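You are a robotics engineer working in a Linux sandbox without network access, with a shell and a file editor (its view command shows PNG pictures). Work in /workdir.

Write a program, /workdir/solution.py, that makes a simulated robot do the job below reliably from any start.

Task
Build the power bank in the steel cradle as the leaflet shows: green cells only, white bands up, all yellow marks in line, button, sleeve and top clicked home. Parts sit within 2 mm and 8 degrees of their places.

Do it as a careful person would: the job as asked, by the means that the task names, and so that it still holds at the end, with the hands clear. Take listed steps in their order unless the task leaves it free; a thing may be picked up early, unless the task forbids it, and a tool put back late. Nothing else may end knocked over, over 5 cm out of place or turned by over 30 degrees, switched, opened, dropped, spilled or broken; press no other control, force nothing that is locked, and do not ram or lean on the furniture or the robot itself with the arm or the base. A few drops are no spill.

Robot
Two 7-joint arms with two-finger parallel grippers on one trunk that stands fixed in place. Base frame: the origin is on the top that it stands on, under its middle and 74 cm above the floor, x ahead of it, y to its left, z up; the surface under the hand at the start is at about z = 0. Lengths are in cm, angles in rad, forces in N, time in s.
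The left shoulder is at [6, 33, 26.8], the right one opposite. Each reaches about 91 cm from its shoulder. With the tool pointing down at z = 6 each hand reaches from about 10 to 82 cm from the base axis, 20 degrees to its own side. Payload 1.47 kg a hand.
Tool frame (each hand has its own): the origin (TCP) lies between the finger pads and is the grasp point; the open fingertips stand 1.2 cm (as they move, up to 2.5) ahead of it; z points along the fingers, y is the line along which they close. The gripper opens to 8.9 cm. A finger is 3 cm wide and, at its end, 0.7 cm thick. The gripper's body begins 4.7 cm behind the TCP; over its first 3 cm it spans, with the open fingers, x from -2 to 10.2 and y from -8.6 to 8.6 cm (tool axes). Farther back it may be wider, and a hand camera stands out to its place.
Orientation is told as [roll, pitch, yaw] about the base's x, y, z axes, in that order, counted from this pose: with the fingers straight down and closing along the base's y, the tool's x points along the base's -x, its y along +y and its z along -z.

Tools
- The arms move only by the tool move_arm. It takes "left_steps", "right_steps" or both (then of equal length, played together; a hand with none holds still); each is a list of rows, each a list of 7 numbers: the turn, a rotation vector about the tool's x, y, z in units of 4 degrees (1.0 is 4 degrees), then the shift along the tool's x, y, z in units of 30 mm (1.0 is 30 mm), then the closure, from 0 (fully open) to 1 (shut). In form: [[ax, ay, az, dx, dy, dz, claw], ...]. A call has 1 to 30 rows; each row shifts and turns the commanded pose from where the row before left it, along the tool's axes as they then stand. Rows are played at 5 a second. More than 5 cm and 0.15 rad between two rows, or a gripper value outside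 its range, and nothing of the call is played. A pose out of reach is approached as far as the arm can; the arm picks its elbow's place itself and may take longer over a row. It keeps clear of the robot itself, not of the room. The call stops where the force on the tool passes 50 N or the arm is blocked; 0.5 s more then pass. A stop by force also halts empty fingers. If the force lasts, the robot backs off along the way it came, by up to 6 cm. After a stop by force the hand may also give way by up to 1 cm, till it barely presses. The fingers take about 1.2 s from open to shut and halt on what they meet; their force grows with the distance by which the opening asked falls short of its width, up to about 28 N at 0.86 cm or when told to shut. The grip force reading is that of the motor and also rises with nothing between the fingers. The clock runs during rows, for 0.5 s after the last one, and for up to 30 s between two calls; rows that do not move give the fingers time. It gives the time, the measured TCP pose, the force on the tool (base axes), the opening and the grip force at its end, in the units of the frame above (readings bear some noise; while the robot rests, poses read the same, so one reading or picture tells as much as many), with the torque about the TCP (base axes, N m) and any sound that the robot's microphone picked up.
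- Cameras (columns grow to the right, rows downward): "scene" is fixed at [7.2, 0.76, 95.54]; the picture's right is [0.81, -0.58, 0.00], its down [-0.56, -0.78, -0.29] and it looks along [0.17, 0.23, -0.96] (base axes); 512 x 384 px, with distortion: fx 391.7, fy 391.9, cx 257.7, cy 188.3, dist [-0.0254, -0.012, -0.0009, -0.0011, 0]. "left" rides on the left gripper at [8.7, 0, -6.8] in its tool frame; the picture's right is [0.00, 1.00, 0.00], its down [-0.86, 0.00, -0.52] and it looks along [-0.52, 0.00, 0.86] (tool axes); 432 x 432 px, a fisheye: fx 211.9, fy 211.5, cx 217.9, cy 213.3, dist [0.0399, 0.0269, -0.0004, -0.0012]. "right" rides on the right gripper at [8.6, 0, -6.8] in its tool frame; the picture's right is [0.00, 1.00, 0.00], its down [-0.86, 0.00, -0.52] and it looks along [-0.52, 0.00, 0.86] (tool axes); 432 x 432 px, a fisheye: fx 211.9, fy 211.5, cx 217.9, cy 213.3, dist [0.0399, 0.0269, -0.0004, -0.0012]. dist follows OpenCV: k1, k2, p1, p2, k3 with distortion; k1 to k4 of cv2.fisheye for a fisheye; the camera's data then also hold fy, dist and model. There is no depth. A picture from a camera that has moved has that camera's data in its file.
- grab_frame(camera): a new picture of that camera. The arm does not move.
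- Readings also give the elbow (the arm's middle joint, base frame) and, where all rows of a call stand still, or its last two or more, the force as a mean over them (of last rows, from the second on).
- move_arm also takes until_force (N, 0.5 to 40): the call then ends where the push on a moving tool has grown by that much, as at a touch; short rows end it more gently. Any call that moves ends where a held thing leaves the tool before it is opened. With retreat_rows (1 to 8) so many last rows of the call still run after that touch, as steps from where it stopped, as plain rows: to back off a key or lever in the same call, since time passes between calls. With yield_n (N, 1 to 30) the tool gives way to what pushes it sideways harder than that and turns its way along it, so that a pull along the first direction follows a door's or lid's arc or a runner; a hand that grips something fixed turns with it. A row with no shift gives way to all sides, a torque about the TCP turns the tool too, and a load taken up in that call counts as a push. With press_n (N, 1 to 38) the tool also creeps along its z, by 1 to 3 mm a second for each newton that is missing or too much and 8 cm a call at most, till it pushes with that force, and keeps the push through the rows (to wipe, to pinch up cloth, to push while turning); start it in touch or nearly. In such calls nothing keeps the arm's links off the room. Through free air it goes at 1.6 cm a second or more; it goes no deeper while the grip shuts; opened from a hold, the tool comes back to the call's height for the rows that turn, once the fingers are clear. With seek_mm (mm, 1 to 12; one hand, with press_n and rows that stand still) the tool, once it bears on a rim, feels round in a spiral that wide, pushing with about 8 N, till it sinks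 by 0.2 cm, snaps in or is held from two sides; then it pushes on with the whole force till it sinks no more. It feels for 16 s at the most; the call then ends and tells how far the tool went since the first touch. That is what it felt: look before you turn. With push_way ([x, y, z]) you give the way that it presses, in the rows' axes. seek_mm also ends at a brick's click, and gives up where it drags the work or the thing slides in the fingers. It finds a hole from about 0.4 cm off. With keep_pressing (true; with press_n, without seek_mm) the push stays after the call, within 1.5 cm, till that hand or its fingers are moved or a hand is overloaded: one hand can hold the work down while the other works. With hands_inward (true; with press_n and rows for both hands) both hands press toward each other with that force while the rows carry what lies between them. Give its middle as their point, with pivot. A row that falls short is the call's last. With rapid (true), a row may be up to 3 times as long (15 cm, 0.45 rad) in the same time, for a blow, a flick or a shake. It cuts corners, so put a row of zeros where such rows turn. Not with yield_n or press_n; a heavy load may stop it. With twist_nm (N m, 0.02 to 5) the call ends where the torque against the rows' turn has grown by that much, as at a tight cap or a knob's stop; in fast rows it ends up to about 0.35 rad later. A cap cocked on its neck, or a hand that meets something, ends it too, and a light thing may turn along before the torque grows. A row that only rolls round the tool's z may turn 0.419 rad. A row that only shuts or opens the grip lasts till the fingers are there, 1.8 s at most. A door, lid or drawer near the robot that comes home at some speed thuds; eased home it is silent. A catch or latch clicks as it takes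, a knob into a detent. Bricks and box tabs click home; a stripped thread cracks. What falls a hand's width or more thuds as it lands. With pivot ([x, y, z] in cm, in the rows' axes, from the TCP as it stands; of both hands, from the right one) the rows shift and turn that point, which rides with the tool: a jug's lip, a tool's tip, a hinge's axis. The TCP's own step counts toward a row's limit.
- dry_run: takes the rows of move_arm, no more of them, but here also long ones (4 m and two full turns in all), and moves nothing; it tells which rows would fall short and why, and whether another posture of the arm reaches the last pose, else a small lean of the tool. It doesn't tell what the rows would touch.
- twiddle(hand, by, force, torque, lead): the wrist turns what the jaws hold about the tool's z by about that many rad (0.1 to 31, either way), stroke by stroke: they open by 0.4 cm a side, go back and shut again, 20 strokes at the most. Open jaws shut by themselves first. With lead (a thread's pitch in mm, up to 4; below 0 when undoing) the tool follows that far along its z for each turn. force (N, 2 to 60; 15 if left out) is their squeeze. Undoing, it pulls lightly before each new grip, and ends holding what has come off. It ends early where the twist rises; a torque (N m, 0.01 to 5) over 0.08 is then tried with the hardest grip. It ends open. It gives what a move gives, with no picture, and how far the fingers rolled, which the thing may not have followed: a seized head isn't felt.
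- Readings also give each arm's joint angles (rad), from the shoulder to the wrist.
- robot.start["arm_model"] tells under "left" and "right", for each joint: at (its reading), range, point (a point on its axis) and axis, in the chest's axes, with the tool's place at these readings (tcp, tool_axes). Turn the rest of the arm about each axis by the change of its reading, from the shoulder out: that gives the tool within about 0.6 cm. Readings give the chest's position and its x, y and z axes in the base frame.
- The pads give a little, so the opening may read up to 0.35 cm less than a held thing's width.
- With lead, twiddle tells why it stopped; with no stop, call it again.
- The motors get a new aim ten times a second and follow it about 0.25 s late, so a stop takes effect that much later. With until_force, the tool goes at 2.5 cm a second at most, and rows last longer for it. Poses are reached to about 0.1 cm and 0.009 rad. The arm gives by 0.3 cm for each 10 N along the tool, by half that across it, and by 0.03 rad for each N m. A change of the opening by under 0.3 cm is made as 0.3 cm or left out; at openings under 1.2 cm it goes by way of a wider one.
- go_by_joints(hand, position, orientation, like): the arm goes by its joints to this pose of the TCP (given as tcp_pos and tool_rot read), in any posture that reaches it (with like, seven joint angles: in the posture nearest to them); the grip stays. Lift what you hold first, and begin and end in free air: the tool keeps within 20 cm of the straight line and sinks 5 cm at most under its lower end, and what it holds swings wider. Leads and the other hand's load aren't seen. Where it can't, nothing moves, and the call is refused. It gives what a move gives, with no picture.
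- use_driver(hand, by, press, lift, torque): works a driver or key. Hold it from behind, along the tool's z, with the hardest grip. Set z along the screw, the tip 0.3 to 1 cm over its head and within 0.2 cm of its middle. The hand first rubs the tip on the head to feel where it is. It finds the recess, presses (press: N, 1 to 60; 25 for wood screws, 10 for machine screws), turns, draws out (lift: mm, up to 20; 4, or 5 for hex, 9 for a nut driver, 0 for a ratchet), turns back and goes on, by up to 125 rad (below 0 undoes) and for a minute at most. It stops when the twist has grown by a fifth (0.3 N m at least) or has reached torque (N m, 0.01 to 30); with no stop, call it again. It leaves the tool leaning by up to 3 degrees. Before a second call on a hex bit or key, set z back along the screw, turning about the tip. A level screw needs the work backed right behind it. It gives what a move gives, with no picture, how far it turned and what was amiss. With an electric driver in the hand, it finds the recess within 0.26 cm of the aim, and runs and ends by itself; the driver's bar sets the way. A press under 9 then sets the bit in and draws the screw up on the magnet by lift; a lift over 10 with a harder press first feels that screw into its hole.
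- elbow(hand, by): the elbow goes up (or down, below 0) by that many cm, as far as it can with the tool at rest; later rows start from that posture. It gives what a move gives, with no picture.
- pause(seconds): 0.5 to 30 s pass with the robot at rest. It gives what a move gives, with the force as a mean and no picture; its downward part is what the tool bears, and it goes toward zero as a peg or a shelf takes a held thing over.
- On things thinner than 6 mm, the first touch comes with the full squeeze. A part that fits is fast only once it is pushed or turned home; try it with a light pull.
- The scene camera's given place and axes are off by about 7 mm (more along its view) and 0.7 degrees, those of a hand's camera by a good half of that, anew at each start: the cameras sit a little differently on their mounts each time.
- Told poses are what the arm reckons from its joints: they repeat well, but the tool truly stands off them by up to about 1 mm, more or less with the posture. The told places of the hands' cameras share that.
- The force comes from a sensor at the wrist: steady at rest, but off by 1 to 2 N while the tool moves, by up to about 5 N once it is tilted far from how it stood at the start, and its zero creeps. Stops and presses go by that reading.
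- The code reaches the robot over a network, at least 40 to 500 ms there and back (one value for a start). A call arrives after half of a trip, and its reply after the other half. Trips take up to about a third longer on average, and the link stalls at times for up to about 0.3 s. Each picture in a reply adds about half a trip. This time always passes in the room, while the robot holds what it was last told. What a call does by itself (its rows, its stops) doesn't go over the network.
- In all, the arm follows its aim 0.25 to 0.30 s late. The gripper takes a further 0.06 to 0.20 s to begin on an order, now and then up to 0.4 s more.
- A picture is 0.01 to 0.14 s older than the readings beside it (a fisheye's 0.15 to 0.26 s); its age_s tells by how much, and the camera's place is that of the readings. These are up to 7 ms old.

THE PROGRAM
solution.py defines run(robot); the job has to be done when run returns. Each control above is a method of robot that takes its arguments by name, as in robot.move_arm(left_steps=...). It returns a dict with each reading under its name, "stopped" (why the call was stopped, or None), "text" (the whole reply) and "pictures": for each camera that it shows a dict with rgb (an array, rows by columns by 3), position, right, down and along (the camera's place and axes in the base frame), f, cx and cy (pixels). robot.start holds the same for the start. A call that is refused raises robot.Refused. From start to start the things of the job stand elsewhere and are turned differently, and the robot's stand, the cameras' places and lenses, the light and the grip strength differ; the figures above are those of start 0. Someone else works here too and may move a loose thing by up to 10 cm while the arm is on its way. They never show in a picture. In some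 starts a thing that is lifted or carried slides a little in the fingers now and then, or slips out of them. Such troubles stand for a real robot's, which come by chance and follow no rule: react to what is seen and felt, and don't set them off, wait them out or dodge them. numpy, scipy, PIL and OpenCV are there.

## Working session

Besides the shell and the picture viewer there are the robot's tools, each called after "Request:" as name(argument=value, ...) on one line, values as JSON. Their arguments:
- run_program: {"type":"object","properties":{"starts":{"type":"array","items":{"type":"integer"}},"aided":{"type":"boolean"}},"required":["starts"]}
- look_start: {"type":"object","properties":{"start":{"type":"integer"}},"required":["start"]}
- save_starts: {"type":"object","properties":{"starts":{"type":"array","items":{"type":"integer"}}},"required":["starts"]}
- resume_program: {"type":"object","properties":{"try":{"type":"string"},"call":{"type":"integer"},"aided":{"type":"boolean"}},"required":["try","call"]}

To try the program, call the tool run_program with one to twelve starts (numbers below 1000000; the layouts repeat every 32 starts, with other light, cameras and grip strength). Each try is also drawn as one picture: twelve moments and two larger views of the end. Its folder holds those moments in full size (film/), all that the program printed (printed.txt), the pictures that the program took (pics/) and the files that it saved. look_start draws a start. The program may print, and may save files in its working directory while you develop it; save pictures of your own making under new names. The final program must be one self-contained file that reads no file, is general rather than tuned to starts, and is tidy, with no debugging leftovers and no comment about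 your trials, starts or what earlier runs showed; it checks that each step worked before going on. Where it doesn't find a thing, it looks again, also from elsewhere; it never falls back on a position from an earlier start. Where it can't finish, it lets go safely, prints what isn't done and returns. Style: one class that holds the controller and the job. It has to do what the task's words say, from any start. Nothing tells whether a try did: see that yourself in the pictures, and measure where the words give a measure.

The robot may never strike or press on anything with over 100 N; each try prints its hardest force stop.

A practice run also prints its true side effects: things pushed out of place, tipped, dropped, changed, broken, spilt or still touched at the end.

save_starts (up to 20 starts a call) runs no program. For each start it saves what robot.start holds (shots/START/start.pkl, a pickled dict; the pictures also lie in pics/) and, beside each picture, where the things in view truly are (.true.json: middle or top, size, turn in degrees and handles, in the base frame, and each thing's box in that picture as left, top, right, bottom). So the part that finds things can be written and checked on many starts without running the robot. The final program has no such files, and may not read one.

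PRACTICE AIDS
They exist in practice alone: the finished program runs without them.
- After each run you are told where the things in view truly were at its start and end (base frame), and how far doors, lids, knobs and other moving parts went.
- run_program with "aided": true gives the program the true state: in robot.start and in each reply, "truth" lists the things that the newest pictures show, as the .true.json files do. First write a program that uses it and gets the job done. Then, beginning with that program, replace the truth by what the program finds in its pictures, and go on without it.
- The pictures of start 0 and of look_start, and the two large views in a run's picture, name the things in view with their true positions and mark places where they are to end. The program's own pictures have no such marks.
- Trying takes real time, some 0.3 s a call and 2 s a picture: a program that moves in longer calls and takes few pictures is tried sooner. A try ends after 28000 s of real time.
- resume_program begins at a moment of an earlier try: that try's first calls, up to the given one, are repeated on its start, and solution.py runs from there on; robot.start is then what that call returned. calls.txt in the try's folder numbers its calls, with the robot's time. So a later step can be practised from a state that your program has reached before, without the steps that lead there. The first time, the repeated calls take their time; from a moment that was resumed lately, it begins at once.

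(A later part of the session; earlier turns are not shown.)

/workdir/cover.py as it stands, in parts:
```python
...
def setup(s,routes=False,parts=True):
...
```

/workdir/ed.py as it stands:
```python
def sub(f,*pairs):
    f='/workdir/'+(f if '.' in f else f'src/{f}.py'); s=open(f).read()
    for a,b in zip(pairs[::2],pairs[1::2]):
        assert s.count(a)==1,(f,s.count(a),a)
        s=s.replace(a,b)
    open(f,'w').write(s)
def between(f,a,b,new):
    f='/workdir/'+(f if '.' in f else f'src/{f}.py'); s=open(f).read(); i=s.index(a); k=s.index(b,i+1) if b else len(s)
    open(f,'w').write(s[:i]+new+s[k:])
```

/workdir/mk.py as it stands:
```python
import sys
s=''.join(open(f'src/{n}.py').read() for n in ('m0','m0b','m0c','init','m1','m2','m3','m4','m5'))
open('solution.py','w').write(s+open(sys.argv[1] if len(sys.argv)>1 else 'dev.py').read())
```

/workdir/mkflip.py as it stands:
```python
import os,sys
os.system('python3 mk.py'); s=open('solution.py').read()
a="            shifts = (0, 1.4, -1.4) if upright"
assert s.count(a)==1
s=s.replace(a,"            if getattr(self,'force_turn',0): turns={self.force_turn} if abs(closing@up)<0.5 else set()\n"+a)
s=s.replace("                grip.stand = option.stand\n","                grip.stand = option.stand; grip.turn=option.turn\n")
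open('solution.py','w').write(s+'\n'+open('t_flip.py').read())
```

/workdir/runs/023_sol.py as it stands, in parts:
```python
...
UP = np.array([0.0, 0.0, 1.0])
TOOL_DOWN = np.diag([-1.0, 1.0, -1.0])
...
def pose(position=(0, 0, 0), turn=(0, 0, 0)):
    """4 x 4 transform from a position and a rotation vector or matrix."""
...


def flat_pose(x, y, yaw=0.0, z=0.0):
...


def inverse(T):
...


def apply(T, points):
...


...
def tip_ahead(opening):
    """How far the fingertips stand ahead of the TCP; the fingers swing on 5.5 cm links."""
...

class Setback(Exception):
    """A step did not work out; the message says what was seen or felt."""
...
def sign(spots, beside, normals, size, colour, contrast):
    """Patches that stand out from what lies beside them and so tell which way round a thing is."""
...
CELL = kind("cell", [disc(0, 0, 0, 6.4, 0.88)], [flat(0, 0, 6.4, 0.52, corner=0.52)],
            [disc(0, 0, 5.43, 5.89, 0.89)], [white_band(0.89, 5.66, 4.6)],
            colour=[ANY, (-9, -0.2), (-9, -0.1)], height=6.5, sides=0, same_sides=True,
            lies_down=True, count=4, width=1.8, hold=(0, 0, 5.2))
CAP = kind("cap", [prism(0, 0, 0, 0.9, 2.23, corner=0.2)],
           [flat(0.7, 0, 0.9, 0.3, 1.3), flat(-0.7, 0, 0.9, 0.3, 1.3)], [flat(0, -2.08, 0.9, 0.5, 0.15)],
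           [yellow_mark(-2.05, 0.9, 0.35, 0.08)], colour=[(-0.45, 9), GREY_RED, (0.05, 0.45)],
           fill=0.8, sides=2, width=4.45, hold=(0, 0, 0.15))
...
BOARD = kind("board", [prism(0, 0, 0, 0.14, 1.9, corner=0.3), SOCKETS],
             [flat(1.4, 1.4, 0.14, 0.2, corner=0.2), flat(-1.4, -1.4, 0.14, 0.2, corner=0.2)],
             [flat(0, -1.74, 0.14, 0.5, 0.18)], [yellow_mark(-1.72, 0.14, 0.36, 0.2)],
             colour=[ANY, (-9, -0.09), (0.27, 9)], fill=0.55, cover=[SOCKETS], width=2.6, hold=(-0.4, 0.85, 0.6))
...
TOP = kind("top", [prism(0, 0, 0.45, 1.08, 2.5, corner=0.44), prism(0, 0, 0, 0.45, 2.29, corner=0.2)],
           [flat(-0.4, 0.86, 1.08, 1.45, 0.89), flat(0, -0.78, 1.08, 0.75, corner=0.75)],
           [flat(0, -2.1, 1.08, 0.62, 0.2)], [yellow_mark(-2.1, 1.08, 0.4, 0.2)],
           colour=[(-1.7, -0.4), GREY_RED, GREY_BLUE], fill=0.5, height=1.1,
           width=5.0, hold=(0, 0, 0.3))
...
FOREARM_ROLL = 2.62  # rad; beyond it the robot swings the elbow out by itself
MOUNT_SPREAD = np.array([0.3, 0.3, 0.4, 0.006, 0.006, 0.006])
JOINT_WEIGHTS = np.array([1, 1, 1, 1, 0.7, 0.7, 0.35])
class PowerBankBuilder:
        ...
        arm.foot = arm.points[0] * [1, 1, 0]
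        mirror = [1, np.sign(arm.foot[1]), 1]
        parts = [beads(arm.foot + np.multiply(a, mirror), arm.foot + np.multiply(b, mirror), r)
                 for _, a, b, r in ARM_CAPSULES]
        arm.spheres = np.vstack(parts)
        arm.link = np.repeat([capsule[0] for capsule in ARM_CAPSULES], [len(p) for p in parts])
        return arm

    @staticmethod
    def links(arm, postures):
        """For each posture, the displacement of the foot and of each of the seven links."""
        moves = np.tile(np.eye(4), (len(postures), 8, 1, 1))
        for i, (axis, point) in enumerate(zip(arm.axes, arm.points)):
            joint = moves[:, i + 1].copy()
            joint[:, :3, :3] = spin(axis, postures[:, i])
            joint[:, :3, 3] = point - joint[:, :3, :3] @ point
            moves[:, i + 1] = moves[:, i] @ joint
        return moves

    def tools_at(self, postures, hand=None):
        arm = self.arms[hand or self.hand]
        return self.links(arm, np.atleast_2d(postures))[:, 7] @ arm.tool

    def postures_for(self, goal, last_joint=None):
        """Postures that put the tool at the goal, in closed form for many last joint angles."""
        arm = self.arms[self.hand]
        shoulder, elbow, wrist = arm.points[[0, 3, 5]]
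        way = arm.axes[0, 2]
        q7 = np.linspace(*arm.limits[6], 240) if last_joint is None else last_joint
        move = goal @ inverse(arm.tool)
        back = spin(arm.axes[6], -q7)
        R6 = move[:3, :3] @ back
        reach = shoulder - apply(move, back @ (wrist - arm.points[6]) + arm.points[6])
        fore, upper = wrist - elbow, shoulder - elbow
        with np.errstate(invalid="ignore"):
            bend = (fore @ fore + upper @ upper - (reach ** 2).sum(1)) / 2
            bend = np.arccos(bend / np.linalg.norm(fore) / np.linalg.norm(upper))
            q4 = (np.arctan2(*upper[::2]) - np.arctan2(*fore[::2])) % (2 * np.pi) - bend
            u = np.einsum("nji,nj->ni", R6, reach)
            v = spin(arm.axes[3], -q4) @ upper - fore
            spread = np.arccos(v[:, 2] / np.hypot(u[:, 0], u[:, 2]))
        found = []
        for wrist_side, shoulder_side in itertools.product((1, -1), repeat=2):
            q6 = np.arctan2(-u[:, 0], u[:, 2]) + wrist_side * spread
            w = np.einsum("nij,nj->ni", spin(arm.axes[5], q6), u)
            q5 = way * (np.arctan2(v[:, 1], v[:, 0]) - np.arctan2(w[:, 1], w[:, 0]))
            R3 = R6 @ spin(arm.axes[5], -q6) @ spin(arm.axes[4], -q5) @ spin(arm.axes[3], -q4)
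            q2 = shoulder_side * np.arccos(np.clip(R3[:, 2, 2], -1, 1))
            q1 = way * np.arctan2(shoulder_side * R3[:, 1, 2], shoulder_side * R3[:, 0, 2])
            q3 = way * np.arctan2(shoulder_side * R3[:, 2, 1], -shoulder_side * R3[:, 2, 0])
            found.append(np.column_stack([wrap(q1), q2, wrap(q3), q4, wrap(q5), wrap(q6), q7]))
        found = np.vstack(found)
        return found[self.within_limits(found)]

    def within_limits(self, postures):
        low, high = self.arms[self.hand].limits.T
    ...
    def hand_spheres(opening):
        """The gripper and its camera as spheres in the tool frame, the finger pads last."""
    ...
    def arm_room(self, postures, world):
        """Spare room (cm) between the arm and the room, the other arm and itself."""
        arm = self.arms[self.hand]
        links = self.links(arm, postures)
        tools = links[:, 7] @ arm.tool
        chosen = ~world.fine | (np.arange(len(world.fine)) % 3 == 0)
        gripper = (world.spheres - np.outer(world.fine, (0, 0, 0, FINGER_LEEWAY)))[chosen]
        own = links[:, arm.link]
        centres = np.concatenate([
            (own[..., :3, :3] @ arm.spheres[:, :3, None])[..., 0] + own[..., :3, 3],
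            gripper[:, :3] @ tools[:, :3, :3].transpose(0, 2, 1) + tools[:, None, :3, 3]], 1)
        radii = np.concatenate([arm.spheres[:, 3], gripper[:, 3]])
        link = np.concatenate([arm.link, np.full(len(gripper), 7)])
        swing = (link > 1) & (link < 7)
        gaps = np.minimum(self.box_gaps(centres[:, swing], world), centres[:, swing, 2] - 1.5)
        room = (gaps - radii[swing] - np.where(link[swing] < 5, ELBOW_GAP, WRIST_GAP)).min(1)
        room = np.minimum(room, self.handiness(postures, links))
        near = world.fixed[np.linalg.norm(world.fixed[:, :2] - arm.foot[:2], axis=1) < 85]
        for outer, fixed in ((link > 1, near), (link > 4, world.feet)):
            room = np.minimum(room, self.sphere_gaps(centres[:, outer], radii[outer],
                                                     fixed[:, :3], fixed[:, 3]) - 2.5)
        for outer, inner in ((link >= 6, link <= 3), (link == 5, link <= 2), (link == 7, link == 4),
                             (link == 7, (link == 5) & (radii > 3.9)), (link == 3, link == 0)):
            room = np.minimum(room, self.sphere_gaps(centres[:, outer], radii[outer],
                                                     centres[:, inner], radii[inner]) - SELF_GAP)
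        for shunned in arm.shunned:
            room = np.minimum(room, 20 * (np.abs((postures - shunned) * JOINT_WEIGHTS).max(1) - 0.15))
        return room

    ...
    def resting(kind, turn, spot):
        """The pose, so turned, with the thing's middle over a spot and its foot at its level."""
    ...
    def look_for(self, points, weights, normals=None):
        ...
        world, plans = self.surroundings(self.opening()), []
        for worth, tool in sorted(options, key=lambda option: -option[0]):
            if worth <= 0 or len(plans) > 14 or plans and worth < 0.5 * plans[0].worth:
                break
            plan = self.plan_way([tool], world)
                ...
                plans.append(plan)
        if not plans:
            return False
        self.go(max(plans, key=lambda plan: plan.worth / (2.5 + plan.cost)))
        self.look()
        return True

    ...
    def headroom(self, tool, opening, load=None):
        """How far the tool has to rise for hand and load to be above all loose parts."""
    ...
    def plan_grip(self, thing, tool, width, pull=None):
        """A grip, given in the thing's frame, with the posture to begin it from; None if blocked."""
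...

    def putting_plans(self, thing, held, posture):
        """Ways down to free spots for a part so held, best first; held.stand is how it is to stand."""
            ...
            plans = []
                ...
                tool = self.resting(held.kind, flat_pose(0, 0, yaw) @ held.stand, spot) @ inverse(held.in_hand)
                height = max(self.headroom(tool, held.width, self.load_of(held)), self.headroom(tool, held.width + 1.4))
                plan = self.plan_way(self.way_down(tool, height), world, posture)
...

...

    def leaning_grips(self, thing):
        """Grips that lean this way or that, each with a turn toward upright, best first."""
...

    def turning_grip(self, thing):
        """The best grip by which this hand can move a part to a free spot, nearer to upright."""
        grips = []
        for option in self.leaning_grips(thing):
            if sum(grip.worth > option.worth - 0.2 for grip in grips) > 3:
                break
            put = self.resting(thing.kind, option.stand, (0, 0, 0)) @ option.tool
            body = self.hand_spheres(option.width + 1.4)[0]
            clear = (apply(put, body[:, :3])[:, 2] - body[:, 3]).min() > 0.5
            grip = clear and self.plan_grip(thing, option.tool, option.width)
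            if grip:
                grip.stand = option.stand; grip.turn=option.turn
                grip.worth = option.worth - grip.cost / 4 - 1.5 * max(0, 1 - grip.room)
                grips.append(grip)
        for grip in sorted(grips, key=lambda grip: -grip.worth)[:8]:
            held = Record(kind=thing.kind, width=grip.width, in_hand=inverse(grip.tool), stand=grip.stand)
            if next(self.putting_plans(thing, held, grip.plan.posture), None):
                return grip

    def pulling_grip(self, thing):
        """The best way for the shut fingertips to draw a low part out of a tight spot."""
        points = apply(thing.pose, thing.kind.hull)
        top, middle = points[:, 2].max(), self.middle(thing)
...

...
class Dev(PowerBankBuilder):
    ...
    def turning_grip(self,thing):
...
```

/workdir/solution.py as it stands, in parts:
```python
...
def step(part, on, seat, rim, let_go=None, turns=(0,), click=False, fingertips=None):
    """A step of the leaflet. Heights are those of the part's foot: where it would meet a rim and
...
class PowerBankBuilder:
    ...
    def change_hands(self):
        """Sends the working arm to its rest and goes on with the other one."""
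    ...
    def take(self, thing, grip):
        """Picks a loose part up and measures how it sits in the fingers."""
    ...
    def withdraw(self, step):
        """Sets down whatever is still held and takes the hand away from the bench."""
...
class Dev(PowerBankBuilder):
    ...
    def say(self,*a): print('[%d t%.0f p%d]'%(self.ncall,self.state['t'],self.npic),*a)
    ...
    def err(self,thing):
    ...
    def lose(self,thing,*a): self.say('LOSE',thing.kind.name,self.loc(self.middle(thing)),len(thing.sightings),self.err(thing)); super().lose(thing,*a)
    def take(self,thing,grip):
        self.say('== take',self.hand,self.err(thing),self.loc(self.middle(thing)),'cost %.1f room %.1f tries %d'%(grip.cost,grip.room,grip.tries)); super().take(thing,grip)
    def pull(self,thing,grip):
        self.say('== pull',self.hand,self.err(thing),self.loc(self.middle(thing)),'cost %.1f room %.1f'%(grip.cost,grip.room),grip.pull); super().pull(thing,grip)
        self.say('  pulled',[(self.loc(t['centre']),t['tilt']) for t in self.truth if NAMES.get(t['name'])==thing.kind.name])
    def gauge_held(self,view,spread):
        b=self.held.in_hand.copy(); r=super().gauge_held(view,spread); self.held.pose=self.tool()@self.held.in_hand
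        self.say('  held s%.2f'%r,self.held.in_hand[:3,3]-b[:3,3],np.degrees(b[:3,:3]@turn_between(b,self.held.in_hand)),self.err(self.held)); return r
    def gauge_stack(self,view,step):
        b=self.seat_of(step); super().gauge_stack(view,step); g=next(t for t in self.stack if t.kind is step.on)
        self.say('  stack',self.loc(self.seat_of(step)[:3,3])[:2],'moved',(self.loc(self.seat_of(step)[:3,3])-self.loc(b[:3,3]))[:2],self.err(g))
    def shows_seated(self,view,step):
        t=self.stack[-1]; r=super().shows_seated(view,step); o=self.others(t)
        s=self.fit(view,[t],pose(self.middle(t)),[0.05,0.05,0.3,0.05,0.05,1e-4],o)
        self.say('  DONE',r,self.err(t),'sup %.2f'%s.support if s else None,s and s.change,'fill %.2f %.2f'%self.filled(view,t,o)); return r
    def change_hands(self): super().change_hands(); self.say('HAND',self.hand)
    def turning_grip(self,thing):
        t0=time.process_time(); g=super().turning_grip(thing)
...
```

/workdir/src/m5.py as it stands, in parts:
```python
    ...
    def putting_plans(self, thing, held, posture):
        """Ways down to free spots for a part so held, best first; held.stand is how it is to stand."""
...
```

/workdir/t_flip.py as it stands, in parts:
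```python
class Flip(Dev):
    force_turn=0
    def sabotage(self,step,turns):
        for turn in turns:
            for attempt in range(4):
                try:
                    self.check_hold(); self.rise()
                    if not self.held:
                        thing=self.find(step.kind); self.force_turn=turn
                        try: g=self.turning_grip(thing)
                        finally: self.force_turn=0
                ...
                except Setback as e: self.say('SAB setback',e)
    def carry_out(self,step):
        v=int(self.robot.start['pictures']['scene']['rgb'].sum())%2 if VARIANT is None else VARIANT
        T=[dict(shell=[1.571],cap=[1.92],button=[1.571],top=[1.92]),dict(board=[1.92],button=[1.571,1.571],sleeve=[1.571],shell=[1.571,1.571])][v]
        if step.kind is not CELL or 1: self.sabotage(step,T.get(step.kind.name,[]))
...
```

```bash
cd /workdir && python3 - <<'E'
from ed import *
between('m5','    def leaning_grips(','    def turning_grip(','''    @staticmethod
    def righting_turns(thing, closing):
        """Turns about a closing direction after which a part, let go, ends up nearer to upright."""
        kind, up = thing.kind, thing.pose[:3, 2]
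        if up[2] > 0.95 or abs(closing @ up) > 0.5:
            return {0.0}
        needed = np.arctan2(np.cross(up, UP) @ closing, up[2])
        slender = kind.height / kind.width
        most = (2.09, 1.92) if slender < 0.6 else (np.pi / 2, 1.1) if slender < 1.4 else (np.pi / 2,)
        return {0.0, *(np.sign(needed) * min(abs(needed), turn) for turn in most)}

    def leaning_grips(self, thing):
        """Grips that lean this way or that, each with a turn toward upright, best first."""
        grips, feet = [], [arm.foot[:2] for arm in self.arms.values()]
        for closing, width, aim, floor in self.level_closings(thing):
            down = np.cross(closing, np.cross(closing, UP)) / np.linalg.norm(closing[:2])
            straight = pose(aim, np.column_stack([np.cross(closing, down), closing, down]))
            shifts = (0, 1.4, -1.4) if thing.pose[2, 2] > 0.95 and width > 4 else (0,)
            pads = list(itertools.product((-1.5, 1.5), (-1 - width / 2, 1 + width / 2), [0.4]))
            for turn, lean, shift in itertools.product(self.righting_turns(thing, closing), LEANS, shifts):
                stand, found = pose(turn=closing * turn) @ pose(turn=thing.pose[:3, :3]), []
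                handy = (4 * abs(turn) - 0.4 * abs(shift) - floor
                         - max(0, -lean, -lean - turn) - 0.5 * max(0, lean, lean + turn))
                for beside in (0, 0.5, -0.5, 0.9, -0.9, 1.2, -1.2) if -0.9 < lean + turn < 1.33 else ():
                    tool = straight @ pose((shift, 0, 0), (0, lean, 0)) @ pose((beside, 0, 0))
                    put = self.resting(thing.kind, stand, (0, 0, 0)) @ inverse(thing.pose) @ tool
                    depth = min(0.8, *((T[2, 3] - 1.5 * abs(T[2, 0]) - 0.12 - floor) / -T[2, 2]
                                       for T in (tool, put)))
                    apart = np.linalg.norm(apply(tool, pads)[:, None, :2] - feet, axis=2).min()
                    if depth > 0.1:
                        found.append((handy - 0.6 * beside ** 2 - 1.5 * max(0, 9.5 - apart), depth, tool))
                if found:
                    worth, deepest, tool = max(found, key=lambda way: way[0] + 3 * min(way[1], 0.5))
                    for depth in {deepest, min(deepest, 0.2)}:
                        grip = inverse(thing.pose) @ tool @ pose((0, 0, depth - tip_ahead(width)))
                        grips.append(Record(worth=worth + 3 * min(depth, 0.5), tool=grip,
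                                            width=width, stand=stand, turn=turn))
        return sorted(grips, key=lambda grip: -grip.worth)

''')
sub('init','MOUNT_SPREAD =','LEANS = np.radians(np.arange(-40, 71, 10))\nMOUNT_SPREAD =')
sub('m5','''        if not plans:
            raise Setback(f"there is no free spot''','''        if not plans:
            lean = (held.stand @ inverse(held.in_hand))[2, 0]
            ease = held.in_hand[1, :3] * 0.08 * np.sign(lean)
            held.stand = held.stand @ pose(turn=ease)
            raise Setback(f"there is no free spot''')
sub('m5',"body[:, 3]).min() > 0.5","body[:, 3]).min() > 0.7")
sub('mkflip.py','''a="            shifts = (0, 1.4, -1.4) if upright"
assert s.count(a)==1
s=s.replace(a,"            if getattr(self,'force_turn',0): turns={self.force_turn} if abs(closing@up)<0.5 else set()\\n"+a)
''','')
sub('t_flip.py','''    force_turn=0
''','''    force_turn=0
    def righting_turns(self,thing,closing):
        if not self.force_turn: return super().righting_turns(thing,closing)
        return {self.force_turn,-self.force_turn} if abs(closing@thing.pose[:3,2])<0.5 else set()
    def level_closings(self,thing):
        if self.force_turn and thing.kind is BOARD:
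            aim=apply(thing.pose,(0,0,0.4)); return [(s*w,3.8,aim,0) for w in thing.pose[:3,:2].T for s in (1,-1)]
        return super().level_closings(thing)
''',"T=[dict(shell=[1.571],cap=[1.92],button=[1.571],top=[1.92]),dict(board=[1.92],button=[1.571,1.571],sleeve=[1.571],shell=[1.571,1.571])][v]",
"T=[dict(cap=[1.92],button=[1.1],top=[1.92]),dict(board=[1.92],button=[1.1,1.1],top=[1.92])][v]")
E
python3 mk.py; python3 tmp_k.py; python3 - <<'E'
from cover import *
# sign of easing
stand=pose(turn=(0,0,0.3)); tool=pose(turn=TOOL_DOWN)@pose(turn=(0,1.2,0)); ih=inverse(tool)@pose(turn=(0.3,0.2,0.1)); stand=stand@tool@ih
for i in range(3):
    T=stand@inverse(ih); print(np.degrees(np.arcsin(T[2,0]))); stand=stand@pose(turn=ih[1,:3]*0.08*np.sign(T[2,0]))
E
```

```text
shell lying 134 first lean 70->-20 up 1.00 w5.0 tip [ 0.   -0.27  1.05] worth 6.8 | chosen lean -30->60 up 1.00 w5.0 tip [-0.   -0.66  1.42] worth 6.3 10s
shell flipped 172 first lean 70->-20 up -0.00 w5.0 tip [ 0.   -0.61  2.02] worth 6.8 | chosen lean -30->60 up -0.00 w5.0 tip [-0.   -0.4   2.49] worth 6.3 20s
cell lying 110 first lean -20->70 up 1.00 w1.8 tip [ 0.   -0.25  2.63] worth 6.5 | chosen lean -20->70 up 1.00 w1.8 tip [ 0.   -0.25  2.63] worth 6.1 1s
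cell flipped 744 first lean 70->-20 up -0.00 w1.8 tip [-0.21 -0.12  3.87] worth 6.5 | chosen None 63s
cap flipped 62 first lean 70->-40 up 0.34 w4.5 tip [ 0.   -0.54 -0.63] worth 5.9 | chosen lean 0->0 up -1.00 w4.5 tip [ 0.   -0.    0.78] worth 0.8 3s
board flipped 102 first lean 70->-50 up 0.50 w3.8 tip [ 0.   -0.41 -0.06] worth 6.7 | chosen lean 0->0 up -1.00 w3.8 tip [ 0.   -0.    1.38] worth 1.3 3s
button lying 104 first lean 70->7 up 0.89 w1.2 tip [ 0.    0.94 -0.38] worth 4.4 | chosen lean 0->63 up 0.89 w1.2 tip [ 0.   -0.47  1.75] worth 4.0 2s
button flipped 480 first lean 0->63 up -0.45 w1.2 tip [0.  1.2 0.9] worth 4.0 | chosen lean 0->63 up -0.45 w1.2 tip [1.16 0.31 0.9 ] worth 3.7 4s
sleeve lying 134 first lean 70->-20 up 1.00 w5.0 tip [ 0.   -0.27  1.95] worth 6.8 | chosen lean -20->70 up 1.00 w5.0 tip [-0.   -0.75  2.43] worth 6.4 1s
top flipped 106 first lean 70->-40 up 0.34 w5.0 tip [ 0.   -0.76 -0.45] worth 6.6 | chosen lean 0->0 up -1.00 w5.0 tip [ 0.   -0.    0.96] worth 1.0 3s
68.75493541569877
73.33859777674533
77.92226013779191
```

```bash
cd /workdir && sed -i 's/ease = held.in_hand\[1, :3\] \* 0.08/ease = held.in_hand[1, :3] * -0.08/' src/m5.py && python3 mk.py && cat > tmp_l.py <<'E'
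from cover import *
import collections
j=setup(1,parts=False); spot=apply(j.stack[0].pose,(-8,-18,0))
for k in (CAP,TOP,BOARD,CELL):
    t=Record(kind=k,pose=j.resting(k,flat_pose(0,0,0.4)@pose(turn=(np.pi,0,0)),spot),sightings=[]); j.loose=[t]; C=collections.Counter()
    for o in j.leaning_grips(t)[:60]:
        if not o.turn: continue
        T=t.pose@o.tool; P=j.resting(k,o.stand,(0,0,0))@o.tool; body=j.hand_spheres(o.width+1.4)[0]
        low=lambda T:(apply(T,body[:,:3])[:,2]-body[:,3]).min()
        g=j.plan_grip(t,o.tool,o.width); p=None
        if g and low(P)>0.5: p=next(j.putting_plans(t,Record(kind=k,width=o.width,in_hand=inverse(o.tool),stand=o.stand),g.plan.posture),None)
        C['%.0f->%.0f low %.1f %.1f z %.1f grip %s put %s'%(np.degrees(np.arcsin(T[2,0])),np.degrees(np.arcsin(P[2,0])),low(T),low(P),T[2,3],bool(g),bool(p))]+=1
    print(k.name,*[f'\n  {a} x{b}' for a,b in C.items()])
E
python3 tmp_l.py
```

```text
cap 
  70->-40 low 1.7 0.7 z 2.3 grip False put False x2
top 
  70->-40 low 1.7 0.6 z 2.3 grip False put False x2 
  70->-50 low 1.8 -1.8 z 2.4 grip False put False x2 
  60->-50 low 2.4 -1.9 z 2.6 grip True put False x1 
  60->-50 low 2.4 -1.9 z 2.6 grip False put False x1 
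  70->-40 low 1.8 0.7 z 2.4 grip False put False x2 
  60->-50 low 2.4 -1.8 z 2.6 grip True put False x1 
  60->-50 low 2.4 -1.8 z 2.6 grip False put False x1
board 
  70->-50 low 1.7 -1.7 z 2.4 grip False put False x2 
  70->-40 low 1.7 0.7 z 2.4 grip False put False x2 
  60->-50 low 2.4 -1.8 z 2.7 grip True put False x1 
  60->-50 low 2.4 -1.8 z 2.7 grip False put False x1
cell 
  70->-20 low 2.6 3.4 z 3.4 grip False put False x4 
  70->-20 low 2.6 3.4 z 3.4 grip True put True x8 
  -20->70 low 5.1 1.6 z 4.7 grip True put False x12 
  60->-30 low 2.9 2.7 z 3.4 grip True put True x10 
  60->-30 low 2.9 2.7 z 3.4 grip False put False x2 
  -30->60 low 4.1 2.2 z 4.5 grip True put True x12 
  50->-40 low 3.6 0.5 z 3.8 grip True put True x11 
  50->-40 low 3.6 0.5 z 3.8 grip False put False x1
```

```bash
cd /workdir && python3 - <<'E'
from ed import *
between('m5','    def turning_grip(','    def pulling_grip(','''    def turning_grip(self, thing):
        """The best grip by which this hand can move a part to a free spot, nearer to upright."""
        grips, can_put = [], {}
        for option in self.leaning_grips(thing):
            if sum(grip.worth > option.worth - 0.2 for grip in grips) > 3:
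                break
            put = self.resting(thing.kind, option.stand, (0, 0, 0)) @ option.tool
            way = round(put[2, 0], 1), round(put[2, 3] * 2)
            body = self.hand_spheres(option.width + 1.4)[0]
            clear = (apply(put, body[:, :3])[:, 2] - body[:, 3]).min() > 0.7 and can_put.get(way, True)
            grip = clear and self.plan_grip(thing, option.tool, option.width)
            if not grip:
                continue
            grip.kind, grip.in_hand, grip.stand = thing.kind, inverse(option.tool), option.stand
            grip.worth = option.worth - grip.cost / 4 - 1.5 * max(0, 1 - grip.room)
            if way not in can_put:
                can_put[way] = any(self.putting_plans(thing, grip, grip.plan.posture))
            if can_put[way]:
                grips.append(grip)
        return max(grips, key=lambda grip: grip.worth, default=None)

''')
sub('m5',"if thing.pose[2, 2] > 0.95 and width > 4 else (0,)","if abs(thing.pose[2, 2]) > 0.95 and width > 3.5 else (0,)")
sub('init','LEANS = np.radians(np.arange(-40, 71, 10))','LEANS = np.radians([*range(-40, 71, 10), -35, 65])')
sub('mkflip.py','''"                grip.stand = option.stand\\n","                grip.stand = option.stand; grip.turn=option.turn\\n"''','''"            if way not in can_put:\\n","            grip.turn=option.turn\\n            if way not in can_put:\\n"''')
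E
python3 mk.py; python3 tmp_k.py
```

```text
shell lying 158 first lean 70->-20 up 1.00 w5.0 tip [ 0.   -0.27  1.05] worth 6.8 | chosen lean -35->55 up 1.00 w5.0 tip [ 0.   -0.64  1.35] worth 6.3 30s
shell flipped 610 first lean 70->-20 up -0.00 w5.0 tip [ 0.   -0.61  2.02] worth 6.8 | chosen lean 50->-40 up -0.00 w5.0 tip [ 0.   -0.57  2.28] worth 6.3 27s
cell lying 130 first lean -20->70 up 1.00 w1.8 tip [ 0.   -0.25  2.63] worth 6.5 | chosen lean -20->70 up 1.00 w1.8 tip [ 0.   -0.25  2.63] worth 6.1 9s
cell flipped 888 first lean 70->-20 up -0.00 w1.8 tip [-0.21 -0.12  3.87] worth 6.5 | chosen lean 60->-30 up -0.00 w1.8 tip [ 0.01 -0.01  4.3 ] worth 5.9 26s
cap flipped 220 first lean 70->-40 up 0.34 w4.5 tip [ 0.   -0.54 -0.63] worth 5.9 | chosen lean 65->-45 up 0.34 w4.5 tip [-0.    0.77 -0.58] worth 2.5 5s
board flipped 370 first lean 70->-50 up 0.50 w3.8 tip [ 0.    0.24 -0.1 ] worth 7.0 | chosen lean 0->0 up -1.00 w3.8 tip [ 0.   -0.    1.38] worth 1.3 3s
button lying 122 first lean 70->7 up 0.89 w1.2 tip [ 0.    0.94 -0.38] worth 4.4 | chosen lean 0->63 up 0.89 w1.2 tip [ 0.   -0.47  1.75] worth 4.0 12s
button flipped 564 first lean 0->63 up -0.45 w1.2 tip [0.  1.2 0.9] worth 4.0 | chosen lean 0->63 up -0.45 w1.2 tip [1.16 0.31 0.9 ] worth 3.7 4s
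sleeve lying 158 first lean 70->-20 up 1.00 w5.0 tip [ 0.   -0.27  1.95] worth 6.8 | chosen lean -20->70 up 1.00 w5.0 tip [-0.   -0.75  2.43] worth 6.4 12s
top flipped 374 first lean 70->-40 up 0.34 w5.0 tip [ 0.   -0.76 -0.45] worth 6.6 | chosen lean 65->-45 up 0.34 w5.0 tip [-0.    0.71 -0.45] worth 2.8 5s
```

```bash
cd /workdir && python3 - <<'E'
from ed import *
sub('m1',"centres[:, swing, 2] - 1.5)","centres[:, swing, 2] - 0.7)")
sub('m5','''            body = self.hand_spheres(option.width + 1.4)[0]
            clear = (apply(put, body[:, :3])[:, 2] - body[:, 3]).min() > 0.7 and can_put.get(way, True)
            grip = clear and self.plan_grip(thing, option.tool, option.width)
''','''            drop = self.drop_height(put, option.width)
            clear = drop <= (1.4 if abs(option.turn) > 1.8 else 0) and can_put.get(way, True)
            grip = clear and self.plan_grip(thing, option.tool, option.width)
''',"grip.worth = option.worth - grip.cost / 4 - 1.5 * max(0, 1 - grip.room)\n            if way","grip.worth = option.worth - drop - grip.cost / 4 - 1.5 * max(0, 1 - grip.room)\n            if way",
'''    def putting_plans(''','''    def drop_height(self, tool, width):
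        """How far above the table a part is to be let go for the gripper's body to stay clear."""
        body = self.hand_spheres(width + 1.4)[0]
        return max(0.0, 0.7 - (apply(tool, body[:, :3])[:, 2] - body[:, 3]).min())

    def putting_plans(''',
'''                height = max(self.headroom(tool, held.width,''','''                tool = pose(self.drop_height(tool, held.width) * UP) @ tool
                height = max(self.headroom(tool, held.width,''')
E
python3 mk.py; python3 tmp_k.py | grep "flipped\|button"; python3 mkflip.py
```

```text
shell flipped 610 first lean 70->-20 up -0.00 w5.0 tip [ 0.   -0.61  2.02] worth 6.8 | chosen lean -20->70 up -0.00 w5.0 tip [-0.27  0.    2.55] worth 6.5 8s
cell flipped 888 first lean 70->-20 up -0.00 w1.8 tip [-0.21 -0.12  3.87] worth 6.5 | chosen lean -20->70 up 0.00 w1.8 tip [0.63 0.17 4.09] worth 6.0 15s
cap flipped 220 first lean 70->-40 up 0.34 w4.5 tip [ 0.   -0.54 -0.63] worth 5.9 | chosen lean 60->-50 up 0.34 w4.5 tip [-0.    0.68 -0.52] worth 3.4 9s
board flipped 370 first lean 70->-50 up 0.50 w3.8 tip [ 0.    0.24 -0.1 ] worth 7.0 | chosen lean 65->-45 up 0.34 w3.8 tip [-0.    0.71 -0.25] worth 3.3 6s
button lying 122 first lean 70->7 up 0.89 w1.2 tip [ 0.    0.94 -0.38] worth 4.4 | chosen lean 0->63 up 0.89 w1.2 tip [ 0.   -0.47  1.75] worth 4.0 15s
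button flipped 564 first lean 0->63 up -0.45 w1.2 tip [0.  1.2 0.9] worth 4.0 | chosen lean 0->63 up -0.45 w1.2 tip [1.16 0.31 0.9 ] worth 3.7 4s
top flipped 374 first lean 70->-40 up 0.34 w5.0 tip [ 0.   -0.76 -0.45] worth 6.6 | chosen lean 60->-50 up 0.34 w5.0 tip [-0.    0.54 -0.34] worth 3.9 7s
```

```bash
cd /workdir && python3 - <<'E'
from ed import *
between('t_flip.py','    def carry_out(',None,'''    def take(self,thing,grip):
        if grip.tries and not self.force_turn:
            self.say('SAB RECOVERED',self.err(thing)); raise StopIteration
        super().take(thing,grip)
    def carry_out(self,step):
        if abs(self.stack[0].pose[0,3]-27.6)<2: T=dict(button=[])
        elif any(t['name']=='steel cradle' for t in self.robot.start['truth']): T=dict(cap=[1.92],button=[1.1],top=[1.92])
        else: T=dict(board=[1.92],button=[1.1,1.1],top=[1.92])
        if step.kind.name in T:
            self.sabotage(step,T[step.kind.name])
            try: super().carry_out(step)
            except StopIteration: pass
            except Setback as e: self.say('SAB FAILED',e); self.withdraw(step); self.change_hands()
    def seat_of(self,step): return self.stack[0].pose@step.seat
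    def stack_top(self): return 10
Dev=Flip
''')
sub('mkflip.py',"open('solution.py','w')","s=s.replace('for _ in range(40):\\n            try','for _ in range(10):\\n            try')\nopen('solution.py','w')")
E
python3 mkflip.py; grep -c "range(10)" solution.py
```

```text
1
```

Request:
run_program(starts=[1,9,20], aided=true)

```text
start 1: the program ran to its end; ended at 502 s after 222 calls; force stops 0; side effects: none; picture: runs/024_start1/film.png
truly, at the start (base frame, cm): black cell shell middle [41.9, 46.0, 1.8], turned 92.0 degrees; green cell middle [49.8, 26.6, 3.3], turned 129.0 degrees; green cell middle [54.4, 44.5, 3.3], turned 40.0 degrees; green cell middle [48.1, 40.2, 3.3], turned 129.0 degrees; green cell middle [58.0, 21.0, 3.3], turned -137.0 degrees; white contact cap middle [68.9, 27.9, 0.8], turned -46.0 degrees; blue charge board middle [39.1, 32.9, 0.8], turned -72.0 degrees; orange button middle [49.3, 44.6, 0.6], turned -9.0 degrees; teal sleeve middle [56.7, 51.6, 2.7], turned 134.0 degrees; black top cap middle [71.0, 42.9, 0.6], turned 111.0 degrees; wiring chart middle [38.9, -27.6, 14.0], turned -135.0 degrees; phone tester middle [18.1, -25.9, 4.7], turned -135.0 degrees; bench supply middle [27.6, -16.3, 4.0], turned -135.0 degrees; bench meter middle [37.2, -6.8, 4.0], turned -135.0 degrees; steel cradle middle [56.3, 31.4, 1.2], turned -135.0 degrees; wooden cell stand middle [41.1, 21.1, 1.1], turned -135.0 degrees
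truly, at the end (base frame, cm): black cell shell middle [41.9, 46.0, 1.8], turned 92.0 degrees; green cell middle [49.8, 26.6, 3.3], turned 129.0 degrees; green cell middle [54.4, 44.5, 3.3], turned 40.0 degrees; green cell middle [48.1, 40.2, 3.3], turned 129.0 degrees; green cell middle [58.0, 21.0, 3.3], turned -137.0 degrees; white contact cap middle [43.2, 57.8, 0.8], turned 66.0 degrees; blue charge board middle [39.1, 32.9, 0.8], turned -72.0 degrees; orange button middle [32.2, 45.0, 0.6], turned 180.0 degrees; teal sleeve middle [56.7, 51.6, 2.7], turned 134.0 degrees; black top cap middle [71.0, 42.9, 0.6], turned 111.0 degrees; wiring chart middle [38.9, -27.6, 14.0], turned -135.0 degrees; bench supply middle [27.6, -16.3, 4.0], turned -135.0 degrees
stack 1 setbacks 0

start 9: the program ran to its end; ended at 1234 s after 435 calls; force stops 0; side effects: none; picture: runs/024_start9/film.png
truly, at the start (base frame, cm): black cell shell middle [40.9, 51.1, 1.8], turned 90.0 degrees; green cell middle [50.3, 23.0, 3.3], turned -94.0 degrees; green cell middle [24.9, 38.0, 3.3], turned -24.0 degrees; green cell middle [66.2, 25.0, 3.3], turned -139.0 degrees; green cell middle [55.4, 44.5, 3.3], turned -37.0 degrees; white contact cap middle [64.7, 37.6, 0.8], turned -179.0 degrees; blue charge board middle [61.1, 22.9, 0.8], turned 132.0 degrees; orange button middle [28.5, 32.3, 0.6], turned -129.0 degrees; teal sleeve middle [45.2, 35.4, 2.7], turned 9.0 degrees; black top cap middle [55.5, 56.9, 0.6], turned 170.0 degrees; wiring chart middle [38.9, -27.6, 14.0], turned -135.0 degrees; bench supply middle [27.6, -16.3, 4.0], turned -135.0 degrees; phone tester middle [18.1, -25.9, 4.7], turned -135.0 degrees; bench meter middle [37.2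, -6.8, 4.0], turned -135.0 degrees; red test plug middle [17.5, -9.6, 0.6], turned -135.0 degrees; blue test plug middle [20.9, -6.2, 0.6], turned -135.0 degrees
truly, at the end (base frame, cm): black cell shell middle [40.9, 51.1, 1.8], turned 90.0 degrees; green cell middle [50.3, 23.0, 3.3], turned -94.0 degrees; green cell middle [24.9, 38.0, 3.3], turned -24.0 degrees; green cell middle [66.2, 25.0, 3.3], turned -139.0 degrees; green cell middle [55.4, 44.5, 3.3], turned -37.0 degrees; white contact cap middle [64.7, 37.6, 0.8], turned -179.0 degrees; blue charge board middle [61.1, 22.9, 0.8], turned 132.0 degrees; orange button middle [35.4, 41.1, 0.6], turned -156.0 degrees; teal sleeve middle [42.4, 30.9, 2.7], turned 10.0 degrees; black top cap middle [50.0, 59.9, 0.6], turned 140.0 degrees; wiring chart middle [38.9, -27.6, 14.0], turned -135.0 degrees; bench supply middle [27.6, -16.3, 4.0], turned -135.0 degrees
stack 1 setbacks 7

start 20: the program ran to its end; ended at 236 s after 76 calls; force stops 0; side effects: none; picture: runs/024_start20/film.png
truly, at the start (base frame, cm): black cell shell middle [10.1, 58.5, 1.8], turned 62.0 degrees; green cell middle [38.0, 40.2, 3.3], turned 26.0 degrees; green cell middle [39.8, 35.4, 3.3], turned 30.0 degrees; green cell middle [16.8, 31.3, 3.3], turned -7.0 degrees; green cell middle [39.5, 27.6, 3.3], turned -125.0 degrees; white contact cap middle [16.7, 48.9, 0.8], turned -108.0 degrees; blue charge board middle [26.0, 54.0, 0.8], turned -31.0 degrees; orange button middle [4.8, 40.7, 0.6], turned 145.0 degrees; teal sleeve middle [31.1, 32.1, 2.7], turned 60.0 degrees; black top cap middle [16.7, 37.6, 0.6], turned -25.0 degrees; bench meter middle [41.1, 1.5, 4.0], turned -90.0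 degrees; wiring chart middle [57.0, -12.0, 14.0], turned -90.0 degrees; bench supply middle [41.1, -12.0, 4.0], turned -90.0 degrees; blue test plug middle [29.1, 1.6, 0.6], turned -90.0 degrees; yellow test plug middle [29.1, 6.4, 0.6], turned -90.0 degrees; blue test plug middle [29.1, -9.6, 0.6], turned -90.0 degrees
truly, at the end (base frame, cm): black cell shell middle [10.1, 58.5, 1.8], turned 62.0 degrees; green cell middle [38.0, 40.2, 3.3], turned 26.0 degrees; green cell middle [39.8, 35.4, 3.3], turned 30.0 degrees; green cell middle [16.8, 31.3, 3.3], turned -7.0 degrees; green cell middle [39.5, 27.6, 3.3], turned -125.0 degrees; white contact cap middle [16.7, 48.9, 0.8], turned -108.0 degrees; blue charge board middle [26.0, 54.0, 0.8], turned -31.0 degrees; orange button middle [34.4, 60.0, 0.6], turned -66.0 degrees; teal sleeve middle [31.1, 32.1, 2.7], turned 60.0 degrees; black top cap middle [16.7, 37.6, 0.6], turned -25.0 degrees; phone tester middle [41.1, -25.5, 4.7], turned -90.0 degrees; rusty cell middle [28.4, 24.0, 3.8], turned -90.0 degrees
stack 1 setbacks 0
```

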